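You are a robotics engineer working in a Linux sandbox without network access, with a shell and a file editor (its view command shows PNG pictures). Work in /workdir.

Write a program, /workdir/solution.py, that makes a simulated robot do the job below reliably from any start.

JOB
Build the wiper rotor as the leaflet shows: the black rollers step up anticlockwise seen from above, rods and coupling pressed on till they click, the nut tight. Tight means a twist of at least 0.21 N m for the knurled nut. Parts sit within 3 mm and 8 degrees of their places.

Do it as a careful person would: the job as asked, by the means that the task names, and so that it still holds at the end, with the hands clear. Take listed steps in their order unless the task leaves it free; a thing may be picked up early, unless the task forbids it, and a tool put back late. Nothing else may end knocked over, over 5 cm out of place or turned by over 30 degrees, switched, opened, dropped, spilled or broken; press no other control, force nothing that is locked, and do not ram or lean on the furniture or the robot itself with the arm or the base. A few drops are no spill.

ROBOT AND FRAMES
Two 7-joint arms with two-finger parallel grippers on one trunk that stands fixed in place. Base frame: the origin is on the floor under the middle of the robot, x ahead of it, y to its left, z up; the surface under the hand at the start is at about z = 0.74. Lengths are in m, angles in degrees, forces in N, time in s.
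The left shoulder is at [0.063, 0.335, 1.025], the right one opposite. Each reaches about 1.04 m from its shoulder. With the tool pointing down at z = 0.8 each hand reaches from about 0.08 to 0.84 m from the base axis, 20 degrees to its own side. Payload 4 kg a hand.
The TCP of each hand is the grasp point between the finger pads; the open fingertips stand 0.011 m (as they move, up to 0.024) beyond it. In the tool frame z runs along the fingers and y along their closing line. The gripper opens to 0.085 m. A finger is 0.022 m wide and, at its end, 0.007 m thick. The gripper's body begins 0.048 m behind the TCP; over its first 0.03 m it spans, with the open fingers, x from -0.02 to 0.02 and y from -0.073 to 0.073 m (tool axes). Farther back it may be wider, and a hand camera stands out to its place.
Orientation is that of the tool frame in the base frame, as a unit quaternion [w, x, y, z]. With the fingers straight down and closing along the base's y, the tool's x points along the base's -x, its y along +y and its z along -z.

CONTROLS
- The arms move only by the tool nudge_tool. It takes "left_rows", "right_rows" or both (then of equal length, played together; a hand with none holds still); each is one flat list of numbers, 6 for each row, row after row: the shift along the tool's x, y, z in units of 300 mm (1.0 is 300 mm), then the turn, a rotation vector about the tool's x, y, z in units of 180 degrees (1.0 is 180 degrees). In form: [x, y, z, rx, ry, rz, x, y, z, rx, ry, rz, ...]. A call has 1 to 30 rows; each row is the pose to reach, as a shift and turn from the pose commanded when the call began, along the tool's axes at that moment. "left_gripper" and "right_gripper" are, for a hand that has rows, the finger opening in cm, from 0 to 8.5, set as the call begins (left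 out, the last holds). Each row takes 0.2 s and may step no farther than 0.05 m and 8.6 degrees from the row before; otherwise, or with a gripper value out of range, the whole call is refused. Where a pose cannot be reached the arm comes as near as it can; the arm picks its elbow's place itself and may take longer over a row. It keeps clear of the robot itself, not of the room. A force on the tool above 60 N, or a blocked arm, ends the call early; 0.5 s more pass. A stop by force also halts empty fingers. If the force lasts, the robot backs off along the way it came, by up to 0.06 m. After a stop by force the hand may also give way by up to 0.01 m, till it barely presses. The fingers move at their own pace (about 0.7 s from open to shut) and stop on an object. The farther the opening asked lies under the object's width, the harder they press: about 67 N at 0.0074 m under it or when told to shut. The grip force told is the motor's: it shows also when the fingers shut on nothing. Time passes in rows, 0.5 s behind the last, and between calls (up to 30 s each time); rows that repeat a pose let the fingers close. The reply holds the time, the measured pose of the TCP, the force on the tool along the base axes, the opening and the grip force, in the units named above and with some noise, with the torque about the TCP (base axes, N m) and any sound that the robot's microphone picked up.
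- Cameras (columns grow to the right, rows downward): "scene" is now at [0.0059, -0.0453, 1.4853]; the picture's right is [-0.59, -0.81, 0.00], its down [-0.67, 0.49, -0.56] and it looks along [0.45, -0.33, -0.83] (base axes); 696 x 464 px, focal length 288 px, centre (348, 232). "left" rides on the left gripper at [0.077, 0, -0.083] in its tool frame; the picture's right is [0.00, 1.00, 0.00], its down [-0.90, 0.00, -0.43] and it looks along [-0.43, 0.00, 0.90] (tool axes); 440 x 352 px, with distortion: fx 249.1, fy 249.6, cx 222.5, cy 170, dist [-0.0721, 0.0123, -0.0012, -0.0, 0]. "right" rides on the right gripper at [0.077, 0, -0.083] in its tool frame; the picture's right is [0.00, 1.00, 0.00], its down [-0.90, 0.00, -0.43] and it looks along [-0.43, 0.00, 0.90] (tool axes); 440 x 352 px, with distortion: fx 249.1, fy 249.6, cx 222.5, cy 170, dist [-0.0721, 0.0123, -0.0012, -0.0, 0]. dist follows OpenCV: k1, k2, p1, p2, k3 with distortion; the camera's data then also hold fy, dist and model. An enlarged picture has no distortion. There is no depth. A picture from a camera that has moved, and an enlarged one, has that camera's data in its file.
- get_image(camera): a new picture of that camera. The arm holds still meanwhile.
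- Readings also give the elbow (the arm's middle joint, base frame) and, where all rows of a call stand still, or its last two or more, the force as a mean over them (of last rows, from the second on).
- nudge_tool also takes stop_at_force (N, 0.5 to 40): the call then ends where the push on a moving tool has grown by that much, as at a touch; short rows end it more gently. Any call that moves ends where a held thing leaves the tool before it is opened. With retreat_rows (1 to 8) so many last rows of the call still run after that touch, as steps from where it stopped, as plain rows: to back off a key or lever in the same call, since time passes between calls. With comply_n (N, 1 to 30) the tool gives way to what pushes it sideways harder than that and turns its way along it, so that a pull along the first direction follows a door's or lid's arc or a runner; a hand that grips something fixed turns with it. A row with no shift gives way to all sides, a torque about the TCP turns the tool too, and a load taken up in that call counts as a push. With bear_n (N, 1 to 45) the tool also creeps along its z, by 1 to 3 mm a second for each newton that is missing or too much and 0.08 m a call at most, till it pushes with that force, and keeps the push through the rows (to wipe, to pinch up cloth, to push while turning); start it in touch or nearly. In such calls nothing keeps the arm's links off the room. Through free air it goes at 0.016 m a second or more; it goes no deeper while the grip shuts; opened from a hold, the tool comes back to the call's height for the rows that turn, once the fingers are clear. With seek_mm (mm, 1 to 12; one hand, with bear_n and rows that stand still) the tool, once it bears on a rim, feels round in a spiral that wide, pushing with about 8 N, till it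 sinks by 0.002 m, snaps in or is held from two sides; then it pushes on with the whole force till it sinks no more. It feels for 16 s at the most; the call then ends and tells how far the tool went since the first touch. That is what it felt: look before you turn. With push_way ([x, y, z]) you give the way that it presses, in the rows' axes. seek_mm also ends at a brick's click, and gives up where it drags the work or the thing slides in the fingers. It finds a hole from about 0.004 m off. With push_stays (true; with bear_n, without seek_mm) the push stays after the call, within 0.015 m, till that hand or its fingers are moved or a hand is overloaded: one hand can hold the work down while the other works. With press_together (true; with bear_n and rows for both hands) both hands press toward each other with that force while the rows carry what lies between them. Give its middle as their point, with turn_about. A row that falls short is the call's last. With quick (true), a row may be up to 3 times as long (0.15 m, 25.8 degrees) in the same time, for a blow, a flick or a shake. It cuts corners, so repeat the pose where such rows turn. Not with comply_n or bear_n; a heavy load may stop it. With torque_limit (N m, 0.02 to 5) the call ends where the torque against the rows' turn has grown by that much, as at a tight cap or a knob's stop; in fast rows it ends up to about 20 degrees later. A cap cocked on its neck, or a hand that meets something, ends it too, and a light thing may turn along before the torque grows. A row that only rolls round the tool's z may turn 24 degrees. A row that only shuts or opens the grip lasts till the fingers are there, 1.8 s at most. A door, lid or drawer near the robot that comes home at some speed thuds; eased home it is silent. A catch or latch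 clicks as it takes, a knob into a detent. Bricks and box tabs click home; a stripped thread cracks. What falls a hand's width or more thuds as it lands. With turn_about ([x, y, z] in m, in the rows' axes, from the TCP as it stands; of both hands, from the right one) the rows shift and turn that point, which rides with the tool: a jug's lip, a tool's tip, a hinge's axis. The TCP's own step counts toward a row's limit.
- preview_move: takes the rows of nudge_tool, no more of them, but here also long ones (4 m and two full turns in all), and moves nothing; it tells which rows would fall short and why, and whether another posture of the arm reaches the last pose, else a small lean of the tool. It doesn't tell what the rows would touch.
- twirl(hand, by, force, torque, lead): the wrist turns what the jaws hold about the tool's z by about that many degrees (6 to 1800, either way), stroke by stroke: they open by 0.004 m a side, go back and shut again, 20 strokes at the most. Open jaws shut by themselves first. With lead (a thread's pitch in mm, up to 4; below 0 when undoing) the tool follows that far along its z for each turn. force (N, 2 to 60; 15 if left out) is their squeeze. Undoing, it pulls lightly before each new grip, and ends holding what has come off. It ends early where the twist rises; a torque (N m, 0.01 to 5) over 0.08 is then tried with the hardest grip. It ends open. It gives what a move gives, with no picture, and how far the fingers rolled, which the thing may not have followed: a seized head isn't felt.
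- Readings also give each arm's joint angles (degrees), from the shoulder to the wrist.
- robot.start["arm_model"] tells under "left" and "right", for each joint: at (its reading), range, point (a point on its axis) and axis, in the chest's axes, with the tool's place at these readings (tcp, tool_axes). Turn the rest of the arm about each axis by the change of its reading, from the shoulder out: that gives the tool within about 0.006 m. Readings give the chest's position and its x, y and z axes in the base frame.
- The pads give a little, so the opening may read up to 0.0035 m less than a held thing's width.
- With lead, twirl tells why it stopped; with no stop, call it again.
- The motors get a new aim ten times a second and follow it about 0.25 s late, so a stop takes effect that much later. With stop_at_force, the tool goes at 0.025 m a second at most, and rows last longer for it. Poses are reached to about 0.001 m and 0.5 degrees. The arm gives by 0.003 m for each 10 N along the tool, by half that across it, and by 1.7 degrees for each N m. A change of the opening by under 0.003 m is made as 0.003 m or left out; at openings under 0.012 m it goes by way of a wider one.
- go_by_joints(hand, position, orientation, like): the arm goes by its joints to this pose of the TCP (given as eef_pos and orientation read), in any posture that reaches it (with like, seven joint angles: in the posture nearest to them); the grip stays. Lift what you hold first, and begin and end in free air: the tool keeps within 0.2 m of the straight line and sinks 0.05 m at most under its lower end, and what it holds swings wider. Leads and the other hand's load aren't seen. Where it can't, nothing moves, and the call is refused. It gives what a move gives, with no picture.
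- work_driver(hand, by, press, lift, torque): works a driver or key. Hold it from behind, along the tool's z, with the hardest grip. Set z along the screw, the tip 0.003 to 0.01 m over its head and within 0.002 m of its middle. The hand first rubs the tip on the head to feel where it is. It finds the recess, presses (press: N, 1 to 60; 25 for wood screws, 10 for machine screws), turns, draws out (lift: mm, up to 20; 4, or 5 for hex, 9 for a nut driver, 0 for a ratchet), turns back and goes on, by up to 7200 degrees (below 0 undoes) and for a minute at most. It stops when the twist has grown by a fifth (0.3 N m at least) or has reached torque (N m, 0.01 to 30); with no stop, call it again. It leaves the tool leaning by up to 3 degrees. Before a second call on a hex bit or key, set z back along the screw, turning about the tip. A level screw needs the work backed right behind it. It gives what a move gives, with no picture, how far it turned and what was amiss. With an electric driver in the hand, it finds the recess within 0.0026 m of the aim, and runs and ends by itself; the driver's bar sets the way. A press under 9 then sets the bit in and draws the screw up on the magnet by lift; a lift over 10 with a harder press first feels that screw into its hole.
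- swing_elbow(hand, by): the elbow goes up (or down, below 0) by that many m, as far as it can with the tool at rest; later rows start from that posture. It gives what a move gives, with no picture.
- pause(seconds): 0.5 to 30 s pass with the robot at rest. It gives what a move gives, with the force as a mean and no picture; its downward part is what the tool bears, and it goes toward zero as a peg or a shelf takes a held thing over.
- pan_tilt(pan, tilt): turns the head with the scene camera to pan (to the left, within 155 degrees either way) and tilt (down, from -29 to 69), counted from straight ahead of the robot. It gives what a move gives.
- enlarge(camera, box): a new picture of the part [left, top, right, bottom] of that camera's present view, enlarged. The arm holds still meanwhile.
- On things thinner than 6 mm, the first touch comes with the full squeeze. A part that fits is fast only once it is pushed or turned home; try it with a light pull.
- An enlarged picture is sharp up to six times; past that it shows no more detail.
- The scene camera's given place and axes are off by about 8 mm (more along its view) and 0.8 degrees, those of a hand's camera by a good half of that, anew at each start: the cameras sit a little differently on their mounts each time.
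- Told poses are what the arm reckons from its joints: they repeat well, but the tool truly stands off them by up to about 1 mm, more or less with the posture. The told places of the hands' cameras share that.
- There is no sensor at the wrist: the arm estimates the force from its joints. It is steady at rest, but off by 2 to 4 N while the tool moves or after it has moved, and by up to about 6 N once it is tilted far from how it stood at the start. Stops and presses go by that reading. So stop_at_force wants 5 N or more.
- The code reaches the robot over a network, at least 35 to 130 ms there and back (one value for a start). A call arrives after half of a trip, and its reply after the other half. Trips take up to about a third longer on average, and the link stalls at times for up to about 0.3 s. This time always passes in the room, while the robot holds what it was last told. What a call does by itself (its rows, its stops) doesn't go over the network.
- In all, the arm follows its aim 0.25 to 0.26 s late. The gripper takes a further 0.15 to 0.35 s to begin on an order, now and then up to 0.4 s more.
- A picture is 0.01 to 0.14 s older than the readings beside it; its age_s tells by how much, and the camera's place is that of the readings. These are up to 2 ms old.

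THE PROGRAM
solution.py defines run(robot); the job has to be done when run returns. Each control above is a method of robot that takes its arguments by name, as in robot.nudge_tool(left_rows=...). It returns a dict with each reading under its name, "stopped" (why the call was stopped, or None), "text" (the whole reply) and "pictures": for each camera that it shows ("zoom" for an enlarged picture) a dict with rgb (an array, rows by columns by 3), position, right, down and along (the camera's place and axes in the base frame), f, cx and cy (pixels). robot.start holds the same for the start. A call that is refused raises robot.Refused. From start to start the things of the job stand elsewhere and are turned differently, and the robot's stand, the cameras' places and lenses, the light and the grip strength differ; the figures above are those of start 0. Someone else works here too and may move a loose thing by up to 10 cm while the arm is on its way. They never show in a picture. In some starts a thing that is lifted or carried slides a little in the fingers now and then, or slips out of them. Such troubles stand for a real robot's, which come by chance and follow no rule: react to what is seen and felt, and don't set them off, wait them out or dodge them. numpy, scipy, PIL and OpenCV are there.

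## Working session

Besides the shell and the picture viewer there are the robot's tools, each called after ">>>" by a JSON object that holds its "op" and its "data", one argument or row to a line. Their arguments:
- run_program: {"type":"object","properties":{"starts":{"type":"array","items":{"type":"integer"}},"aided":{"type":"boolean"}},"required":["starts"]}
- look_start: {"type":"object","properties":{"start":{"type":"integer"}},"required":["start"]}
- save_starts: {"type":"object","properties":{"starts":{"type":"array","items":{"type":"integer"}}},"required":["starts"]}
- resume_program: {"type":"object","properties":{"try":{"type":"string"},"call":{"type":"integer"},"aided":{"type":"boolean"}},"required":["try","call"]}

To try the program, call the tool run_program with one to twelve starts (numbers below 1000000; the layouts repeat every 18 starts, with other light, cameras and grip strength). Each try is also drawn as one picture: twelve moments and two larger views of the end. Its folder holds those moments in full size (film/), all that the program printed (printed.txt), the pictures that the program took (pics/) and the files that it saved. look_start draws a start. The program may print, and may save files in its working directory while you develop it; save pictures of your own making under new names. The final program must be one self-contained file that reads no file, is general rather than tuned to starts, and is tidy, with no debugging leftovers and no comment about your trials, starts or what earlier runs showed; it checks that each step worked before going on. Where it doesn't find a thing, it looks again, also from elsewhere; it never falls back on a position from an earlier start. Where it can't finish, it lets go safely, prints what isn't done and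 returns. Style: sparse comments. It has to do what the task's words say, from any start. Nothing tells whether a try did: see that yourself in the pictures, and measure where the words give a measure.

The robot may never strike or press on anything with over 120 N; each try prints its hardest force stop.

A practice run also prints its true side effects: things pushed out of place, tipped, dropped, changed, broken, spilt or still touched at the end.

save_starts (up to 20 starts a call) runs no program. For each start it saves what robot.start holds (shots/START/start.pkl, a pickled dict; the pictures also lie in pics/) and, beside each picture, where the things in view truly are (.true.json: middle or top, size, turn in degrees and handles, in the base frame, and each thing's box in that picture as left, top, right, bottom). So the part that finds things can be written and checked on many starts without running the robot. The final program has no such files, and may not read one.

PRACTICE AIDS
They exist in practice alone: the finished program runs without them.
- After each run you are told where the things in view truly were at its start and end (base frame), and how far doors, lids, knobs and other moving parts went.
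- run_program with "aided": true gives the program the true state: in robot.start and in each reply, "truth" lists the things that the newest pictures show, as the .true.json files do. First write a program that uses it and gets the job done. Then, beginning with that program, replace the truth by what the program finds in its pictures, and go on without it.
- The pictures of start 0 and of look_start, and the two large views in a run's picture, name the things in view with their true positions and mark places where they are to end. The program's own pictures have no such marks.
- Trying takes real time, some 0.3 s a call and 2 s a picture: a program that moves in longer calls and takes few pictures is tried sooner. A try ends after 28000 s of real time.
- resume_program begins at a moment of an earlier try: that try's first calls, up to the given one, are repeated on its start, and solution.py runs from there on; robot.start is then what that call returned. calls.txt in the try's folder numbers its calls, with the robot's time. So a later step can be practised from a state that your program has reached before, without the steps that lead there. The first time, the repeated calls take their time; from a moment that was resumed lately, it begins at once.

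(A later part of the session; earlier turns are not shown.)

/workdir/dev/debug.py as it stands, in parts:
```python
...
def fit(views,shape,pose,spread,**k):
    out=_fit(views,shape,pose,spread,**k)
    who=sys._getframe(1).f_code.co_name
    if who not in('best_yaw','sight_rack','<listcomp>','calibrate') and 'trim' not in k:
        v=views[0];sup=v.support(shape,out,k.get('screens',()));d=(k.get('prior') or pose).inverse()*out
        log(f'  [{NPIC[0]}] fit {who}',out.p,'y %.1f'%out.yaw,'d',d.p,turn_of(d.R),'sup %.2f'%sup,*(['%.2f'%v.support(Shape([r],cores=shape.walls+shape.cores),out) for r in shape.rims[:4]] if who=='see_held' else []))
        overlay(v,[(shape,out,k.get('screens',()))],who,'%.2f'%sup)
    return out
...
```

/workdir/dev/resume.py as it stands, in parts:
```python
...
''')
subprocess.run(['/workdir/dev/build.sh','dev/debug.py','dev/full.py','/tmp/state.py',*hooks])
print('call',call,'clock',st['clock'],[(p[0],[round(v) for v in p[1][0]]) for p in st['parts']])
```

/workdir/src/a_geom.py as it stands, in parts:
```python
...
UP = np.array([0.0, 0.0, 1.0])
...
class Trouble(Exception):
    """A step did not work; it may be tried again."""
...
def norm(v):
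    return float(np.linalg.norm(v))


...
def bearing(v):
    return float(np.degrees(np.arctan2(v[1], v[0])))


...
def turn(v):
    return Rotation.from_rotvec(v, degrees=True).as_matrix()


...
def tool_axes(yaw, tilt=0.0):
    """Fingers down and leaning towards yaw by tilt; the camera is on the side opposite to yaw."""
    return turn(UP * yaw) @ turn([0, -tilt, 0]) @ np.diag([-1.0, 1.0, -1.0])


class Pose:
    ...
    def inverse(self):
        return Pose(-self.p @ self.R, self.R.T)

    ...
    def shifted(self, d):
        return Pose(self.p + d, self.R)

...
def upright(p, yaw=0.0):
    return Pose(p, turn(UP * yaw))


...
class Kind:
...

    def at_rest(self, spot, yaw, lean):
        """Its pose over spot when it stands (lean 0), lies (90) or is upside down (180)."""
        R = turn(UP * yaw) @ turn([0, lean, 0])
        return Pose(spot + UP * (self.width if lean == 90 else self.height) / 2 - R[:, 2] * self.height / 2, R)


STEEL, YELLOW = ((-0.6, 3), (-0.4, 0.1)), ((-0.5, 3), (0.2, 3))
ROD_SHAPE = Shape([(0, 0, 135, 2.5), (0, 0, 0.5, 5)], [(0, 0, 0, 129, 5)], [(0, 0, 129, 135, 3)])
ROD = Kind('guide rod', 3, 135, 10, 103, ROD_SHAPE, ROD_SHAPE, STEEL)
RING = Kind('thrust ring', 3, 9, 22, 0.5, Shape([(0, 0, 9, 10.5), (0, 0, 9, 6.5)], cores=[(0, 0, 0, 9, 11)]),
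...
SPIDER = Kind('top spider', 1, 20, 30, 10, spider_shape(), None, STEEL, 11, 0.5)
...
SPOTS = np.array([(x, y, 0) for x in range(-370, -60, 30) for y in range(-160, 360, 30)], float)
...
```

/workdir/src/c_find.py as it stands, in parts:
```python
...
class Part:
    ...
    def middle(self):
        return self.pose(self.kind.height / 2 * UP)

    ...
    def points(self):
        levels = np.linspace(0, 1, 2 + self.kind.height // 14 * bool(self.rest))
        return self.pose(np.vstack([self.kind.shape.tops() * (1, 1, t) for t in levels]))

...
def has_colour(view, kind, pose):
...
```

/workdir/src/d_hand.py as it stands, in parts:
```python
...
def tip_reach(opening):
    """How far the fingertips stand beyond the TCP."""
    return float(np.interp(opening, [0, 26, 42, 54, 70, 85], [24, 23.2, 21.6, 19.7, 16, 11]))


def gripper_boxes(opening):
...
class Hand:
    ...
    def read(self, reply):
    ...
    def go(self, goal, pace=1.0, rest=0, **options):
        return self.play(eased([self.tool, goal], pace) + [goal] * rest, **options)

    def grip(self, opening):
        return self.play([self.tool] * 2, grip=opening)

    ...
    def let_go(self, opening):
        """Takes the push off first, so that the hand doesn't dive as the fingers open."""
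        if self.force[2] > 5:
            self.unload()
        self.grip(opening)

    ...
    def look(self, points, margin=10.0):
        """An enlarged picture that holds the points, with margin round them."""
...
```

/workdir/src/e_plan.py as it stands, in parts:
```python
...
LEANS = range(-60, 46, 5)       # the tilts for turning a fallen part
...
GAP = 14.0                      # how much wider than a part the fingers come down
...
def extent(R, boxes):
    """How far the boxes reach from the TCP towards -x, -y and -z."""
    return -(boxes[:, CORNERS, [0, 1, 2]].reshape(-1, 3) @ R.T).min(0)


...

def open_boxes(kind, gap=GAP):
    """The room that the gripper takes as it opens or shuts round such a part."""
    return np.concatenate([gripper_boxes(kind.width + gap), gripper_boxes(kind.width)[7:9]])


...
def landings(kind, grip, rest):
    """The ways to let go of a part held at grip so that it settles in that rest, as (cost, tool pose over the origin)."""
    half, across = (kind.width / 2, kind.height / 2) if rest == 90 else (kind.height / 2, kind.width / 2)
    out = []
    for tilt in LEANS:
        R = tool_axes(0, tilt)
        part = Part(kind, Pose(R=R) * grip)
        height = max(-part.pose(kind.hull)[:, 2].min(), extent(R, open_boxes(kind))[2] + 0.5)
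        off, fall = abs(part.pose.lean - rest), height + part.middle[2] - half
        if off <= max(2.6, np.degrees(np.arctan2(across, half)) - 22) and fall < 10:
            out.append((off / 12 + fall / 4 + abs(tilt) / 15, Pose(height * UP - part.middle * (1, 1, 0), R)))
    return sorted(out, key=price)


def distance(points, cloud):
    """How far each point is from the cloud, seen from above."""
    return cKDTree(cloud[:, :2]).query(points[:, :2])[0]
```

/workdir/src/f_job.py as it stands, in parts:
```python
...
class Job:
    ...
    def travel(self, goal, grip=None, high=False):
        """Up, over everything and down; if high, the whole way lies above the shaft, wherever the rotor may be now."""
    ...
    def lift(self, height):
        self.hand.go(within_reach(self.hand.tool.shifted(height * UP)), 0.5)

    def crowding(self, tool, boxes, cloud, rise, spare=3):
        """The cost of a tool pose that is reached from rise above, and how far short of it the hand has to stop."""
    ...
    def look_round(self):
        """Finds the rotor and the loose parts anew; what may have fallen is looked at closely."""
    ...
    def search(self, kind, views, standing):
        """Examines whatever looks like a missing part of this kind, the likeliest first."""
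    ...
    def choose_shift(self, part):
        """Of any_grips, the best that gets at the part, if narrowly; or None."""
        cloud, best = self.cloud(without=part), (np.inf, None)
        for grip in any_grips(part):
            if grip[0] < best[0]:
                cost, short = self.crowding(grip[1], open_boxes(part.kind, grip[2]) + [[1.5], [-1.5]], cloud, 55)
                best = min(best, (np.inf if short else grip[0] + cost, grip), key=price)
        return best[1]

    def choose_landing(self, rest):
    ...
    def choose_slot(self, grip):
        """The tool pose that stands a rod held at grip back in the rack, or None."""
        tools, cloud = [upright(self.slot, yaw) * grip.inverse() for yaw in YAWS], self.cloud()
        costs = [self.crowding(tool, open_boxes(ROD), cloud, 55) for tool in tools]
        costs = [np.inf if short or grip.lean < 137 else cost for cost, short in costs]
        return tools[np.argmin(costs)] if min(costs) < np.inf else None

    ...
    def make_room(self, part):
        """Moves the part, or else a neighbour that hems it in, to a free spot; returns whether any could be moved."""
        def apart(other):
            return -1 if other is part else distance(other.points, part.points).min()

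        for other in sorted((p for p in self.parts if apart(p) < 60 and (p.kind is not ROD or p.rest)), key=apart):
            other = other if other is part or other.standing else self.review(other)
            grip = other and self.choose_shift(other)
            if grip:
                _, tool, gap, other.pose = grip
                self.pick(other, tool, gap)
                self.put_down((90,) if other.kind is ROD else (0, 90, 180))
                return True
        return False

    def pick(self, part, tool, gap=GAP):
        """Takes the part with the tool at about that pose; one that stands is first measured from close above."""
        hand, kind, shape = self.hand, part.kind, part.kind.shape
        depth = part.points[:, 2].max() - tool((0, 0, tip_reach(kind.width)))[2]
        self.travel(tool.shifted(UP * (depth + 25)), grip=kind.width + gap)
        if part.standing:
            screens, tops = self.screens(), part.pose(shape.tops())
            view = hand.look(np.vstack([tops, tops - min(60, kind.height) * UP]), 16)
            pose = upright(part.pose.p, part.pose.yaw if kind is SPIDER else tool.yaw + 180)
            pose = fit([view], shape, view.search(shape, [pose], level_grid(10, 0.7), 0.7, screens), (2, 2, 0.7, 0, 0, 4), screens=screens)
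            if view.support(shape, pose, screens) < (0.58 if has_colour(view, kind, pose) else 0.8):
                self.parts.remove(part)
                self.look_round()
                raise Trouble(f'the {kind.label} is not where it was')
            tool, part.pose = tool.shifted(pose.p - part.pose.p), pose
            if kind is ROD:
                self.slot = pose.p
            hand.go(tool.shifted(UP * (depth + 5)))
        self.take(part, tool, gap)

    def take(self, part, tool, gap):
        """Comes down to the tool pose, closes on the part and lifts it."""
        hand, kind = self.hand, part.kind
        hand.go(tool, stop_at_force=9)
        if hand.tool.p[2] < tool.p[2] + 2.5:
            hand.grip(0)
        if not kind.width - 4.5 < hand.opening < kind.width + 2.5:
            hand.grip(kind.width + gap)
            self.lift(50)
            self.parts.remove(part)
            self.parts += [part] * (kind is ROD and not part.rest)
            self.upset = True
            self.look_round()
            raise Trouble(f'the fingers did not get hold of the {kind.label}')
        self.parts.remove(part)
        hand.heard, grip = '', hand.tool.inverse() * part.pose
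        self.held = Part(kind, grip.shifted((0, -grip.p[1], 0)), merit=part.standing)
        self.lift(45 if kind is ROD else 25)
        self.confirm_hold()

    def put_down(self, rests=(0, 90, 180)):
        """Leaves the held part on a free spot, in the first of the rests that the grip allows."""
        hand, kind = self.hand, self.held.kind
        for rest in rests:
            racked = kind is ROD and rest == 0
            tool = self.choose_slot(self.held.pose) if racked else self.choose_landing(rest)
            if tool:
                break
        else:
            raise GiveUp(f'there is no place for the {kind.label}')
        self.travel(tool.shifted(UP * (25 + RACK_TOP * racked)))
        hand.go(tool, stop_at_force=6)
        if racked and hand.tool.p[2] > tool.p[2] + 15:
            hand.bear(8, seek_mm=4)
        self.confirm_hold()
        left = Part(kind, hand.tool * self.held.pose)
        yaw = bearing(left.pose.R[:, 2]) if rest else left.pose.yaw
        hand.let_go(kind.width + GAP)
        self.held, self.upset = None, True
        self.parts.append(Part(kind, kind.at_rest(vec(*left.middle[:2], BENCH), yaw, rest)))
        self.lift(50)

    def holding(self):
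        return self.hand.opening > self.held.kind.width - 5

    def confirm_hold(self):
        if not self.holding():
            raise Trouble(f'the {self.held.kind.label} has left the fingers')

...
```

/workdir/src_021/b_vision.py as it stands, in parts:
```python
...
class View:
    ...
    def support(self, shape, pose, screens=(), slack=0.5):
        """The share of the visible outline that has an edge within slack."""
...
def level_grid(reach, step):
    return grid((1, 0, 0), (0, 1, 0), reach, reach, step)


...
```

```bash
cd /workdir && python - <<'EOF'
p='src/e_plan.py';s=open(p).read()
old=s[s.index("def open_boxes("):s.index("def distance(")]
new='''def open_boxes(width, gap=GAP):
    """The room that the gripper takes as it opens or shuts round a part that wide."""
    return np.concatenate([gripper_boxes(width + gap), gripper_boxes(width)[7:9]])


def any_grips(part):
    """Every way to take hold of a part, as (cost, tool pose, gap, its pose once the pads have squared it)."""
    kind, axis, floor = part.kind, part.pose.R[:, 2], part.points[:, 2].min() + 0.5
    if abs(axis[2]) > 0.98:
        ways = [(part.middle + (kind.height / 2 - 4) * UP, yaw, 0) for yaw in range(0, 360, 6)]
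    else:
        sides = (0, 180) if kind is ROD or part.askew else (0, 90, 180, 270)
        ways = [(part.middle + along * axis, bearing(axis) + side + skew, skew) for side in sides
                for along in (range(-56, 57, 14) if kind is ROD else [0]) for skew in (0, -10, 10, -20, 20)]
    grips = []
    for spot, yaw, skew in ways:
        pose = upright(spot, skew) * part.pose.shifted(-spot)
        width = kind.width_at(Pose(R=tool_axes(yaw).T) * pose)
        for tilt, aside in product(range(-45, 46, 5), (0, -7, 7)):
            R = tool_axes(yaw, tilt)
            depth = min(5 if width == kind.width else 10, (spot[2] - floor - 11 * abs(R[2, 0]) - aside * R[2, 0]) / -R[2, 2])
            if depth > 1:
                cost = abs(tilt) / 15 + abs(aside) / 7 + abs(skew) / 5 + norm((spot - part.middle)[:2]) / 40
                grips.append((cost, Pose(spot - R @ (aside, 0, tip_reach(width) - depth), R), 9 + abs(skew) / 2, pose))
    return sorted(grips, key=price)


def landings(kind, grip, rest):
    """The ways to let go of a part held at grip so that it settles in that rest, as (cost, tool pose over the origin)."""
    half, across = (kind.width / 2, kind.height / 2) if rest == 90 else (kind.height / 2, kind.width / 2)
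    out = []
    for tilt in LEANS:
        R = tool_axes(0, tilt)
        part = Part(kind, Pose(R=R) * grip)
        height = max(-part.pose(kind.hull)[:, 2].min(), extent(R, open_boxes(kind.width_at(grip)))[2] + 0.5)
        off, fall = abs(part.pose.lean - rest), height + part.middle[2] - half
        if off <= max(2.6, np.degrees(np.arctan2(across, half)) - 22) and fall < 10:
            out.append((off / 12 + fall / 4 + abs(tilt) / 15, Pose(height * UP - part.middle * (1, 1, 0), R)))
    return sorted(out, key=price)


'''
s=s.replace(old,new);open(p,'w').write(s)
p='src/a_geom.py';s=open(p).read()
s=s.replace('''    def at_rest(self, spot, yaw, lean):
        """Its pose over spot when it stands (lean 0), lies (90) or is upside down (180)."""
        R = turn(UP * yaw) @ turn([0, lean, 0])
        return Pose(spot + UP * (self.width if lean == 90 else self.height) / 2 - R[:, 2] * self.height / 2, R)
''','''    def at_rest(self, spot, yaw, lean):
        """Its pose over spot when it stands (lean 0), lies (90), is upside down (180) or leans."""
        R = turn(UP * yaw) @ turn([0, lean, 0])
        return Pose(spot + UP * (abs(R[2, 0]) * self.width + abs(R[2, 2]) * self.height) / 2 - R[:, 2] * self.height / 2, R)

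    def width_at(self, grip):
        """Its width between the pads when grip is its pose in the tool's frame."""
        return self.height if abs(grip.R[1, 2]) > 0.7 else self.width
''')
open(p,'w').write(s)
p='src/f_job.py';s=open(p).read()
s=s.replace("open_boxes(kind)","open_boxes(kind.width)").replace("open_boxes(ROD)","open_boxes(ROD.width)")
s=s.replace('''        for grip in any_grips(part):
            if grip[0] < best[0]:
                cost, short = self.crowding(grip[1], open_boxes(part.kind, grip[2]) + [[1.5], [-1.5]], cloud, 55)
                best = min(best, (np.inf if short else grip[0] + cost, grip), key=price)
        return best[1]
''','''        for first, tool, gap, pose in any_grips(part):
            if first < best[0]:
                boxes = open_boxes(part.kind.width_at(tool.inverse() * pose), gap) + [[1.5], [-1.5]]
                cost, short = self.crowding(tool, boxes, cloud, 55)
                best = min(best, (np.inf if short else first + cost, (tool, gap, pose)), key=price)
        return best[1]
''')
s=s.replace('"""Of any_grips, the best that gets at the part, if narrowly; or None."""','"""The tool pose, gap and part\'s pose of the best grip that gets at the part, if narrowly; or None."""')
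s=s.replace("_, tool, gap, other.pose = grip","tool, gap, other.pose = grip")
s=s.replace("boxes, spots = open_boxes(kind.width), self.rack(SPOTS)","boxes, spots = open_boxes(kind.width_at(grip)), self.rack(SPOTS)")
old=s[s.index("    def pick(self"):s.index("    def put_down(")]
new='''    def pick(self, part, tool, gap=GAP):
        """Takes the part with the tool at about that pose, and lifts it."""
        hand, kind = self.hand, part.kind
        width = kind.width_at(tool.inverse() * part.pose)
        depth = part.points[:, 2].max() - tool((0, 0, tip_reach(width)))[2]
        self.travel(tool.shifted(UP * (depth + 25)), grip=width + gap)
        if part.standing:
            tool = tool.shifted(self.pinpoint(part))
            hand.go(tool.shifted(UP * (depth + 5)))
        hand.go(tool, stop_at_force=9)
        if hand.tool.p[2] < tool.p[2] + 2.5:
            hand.grip(0)
        self.parts.remove(part)
        if not width - 4.5 < hand.opening < width + 2.5:
            hand.grip(width + gap)
            self.lift(50)
            self.parts += [part] * (kind is ROD and part.standing)
            self.upset = True
            self.look_round()
            raise Trouble(f'the fingers did not get hold of the {kind.label}')
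        hand.heard, grip = '', hand.tool.inverse() * part.pose
        self.held = Part(kind, grip.shifted((0, -grip(kind.height / 2 * UP)[1], 0)), merit=part.standing)
        self.lift(45 if kind is ROD else 25)
        self.confirm_hold()

    def pinpoint(self, part):
        """Measures a standing part from close above; returns how far off it was thought to be."""
        kind, shape, before = part.kind, part.kind.shape, part.pose
        screens, tops = self.screens(), before(shape.tops())
        view = self.hand.look(np.vstack([tops, tops - min(60, kind.height) * UP]), 16)
        pose = view.search(shape, [upright(before.p, before.yaw)], level_grid(10, 0.7), 0.7, screens)
        pose = fit([view], shape, pose, (2, 2, 0.7, 0, 0, 4), screens=screens)
        if view.support(shape, pose, screens) < (0.58 if has_colour(view, kind, pose) else 0.8):
            self.parts.remove(part)
            self.look_round()
            raise Trouble(f'the {kind.label} is not where it was')
        part.pose = pose if kind is SPIDER else upright(pose.p, self.hand.tool.yaw + 180)
        if kind is ROD:
            self.slot = pose.p
        return pose.p - before.p

'''
s=s.replace(old,new)
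s=s.replace("        hand.let_go(kind.width + GAP)\n","        hand.let_go(kind.width_at(self.held.pose) + GAP)\n")
s=s.replace("return self.hand.opening > self.held.kind.width - 5","return self.hand.opening > self.held.kind.width_at(self.held.pose) - 5")
open(p,'w').write(s)
p='dev/debug.py';s=open(p).read()
s=s.replace("r and (round(r[0],1),r[1].p,r[1].R[:,2]*100,r[2])","r and (r[0].p,r[0].R[:,2]*100,r[1])")
open(p,'w').write(s)
EOF
export OMP_NUM_THREADS=1; (timeout 500 python dev/t15.py 1 150 > /tmp/a1.txt 2>&1 &  timeout 500 python dev/t15.py 2 150 > /tmp/a2.txt 2>&1; wait); cat /tmp/a1.txt /tmp/a2.txt
```

```text
0 13 white roller 90 [492. -60.] yaw 332 rack [-133.  235.] leaf [-183.  280.] rotor 355 reach 510 FAIL 9s
1 2 guide rod 90 [ 881. -325.] yaw 19 rack [106. -30.] leaf [56. 15.] rotor 240 reach 821 FAIL 2s
8 1 guide rod 90 [ 817. -121.] yaw 271 rack [ 42. 124.] leaf [ -8. 169.] rotor 135 reach 786 room FAIL 3s
8 2 guide rod 90 [ 750. -185.] yaw 255 rack [-25.  60.] leaf [-75. 105.] rotor 95 reach 705 room room FAIL 18s
{'direct': 96, 'shift': 42, 'FAIL': 2, 'room FAIL': 1, 'room room FAIL': 1}
8 4 thrust ring 90 [701. -56.] yaw 254 rack [-74. 189.] leaf [-124.  234.] rotor 66 reach 697 room room FAIL 8s
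{'direct': 97, 'shift': 48, 'room room FAIL': 1}
```

```bash
cd /workdir && ls && wc -l src/*.py dev/*.py
```

```text
dev
mock
pics
runs
shots
solution.py
src
src_014
src_017
src_019
src_021
start0
   255 src/a_geom.py
   227 src/b_vision.py
   214 src/c_find.py
   183 src/d_hand.py
   165 src/e_plan.py
   824 src/f_job.py
    30 dev/base.py
    42 dev/debug.py
    34 dev/e1.py
    45 dev/e2.py
    15 dev/e3.py
    11 dev/e4.py
    27 dev/e5.py
    33 dev/e6.py
    20 dev/e7.py
    17 dev/e8.py
    35 dev/e9.py
    51 dev/full.py
    20 dev/ik.py
    26 dev/kin.py
    17 dev/load.py
    30 dev/mc.py
   189 dev/mock.py
    11 dev/mont.py
    43 dev/resume.py
    14 dev/slips.py
    20 dev/t1.py
    24 dev/t10.py
    18 dev/t11.py
    11 dev/t12.py
    22 dev/t13.py
    16 dev/t14.py
    32 dev/t15.py
    29 dev/t2.py
    23 dev/t3.py
    30 dev/t4.py
    25 dev/t5.py
    33 dev/t6.py
    19 dev/t7.py
    14 dev/t8.py
    19 dev/t9.py
    67 dev/v0.py
    24 dev/x1.py
    11 dev/x2.py
  3015 total
```

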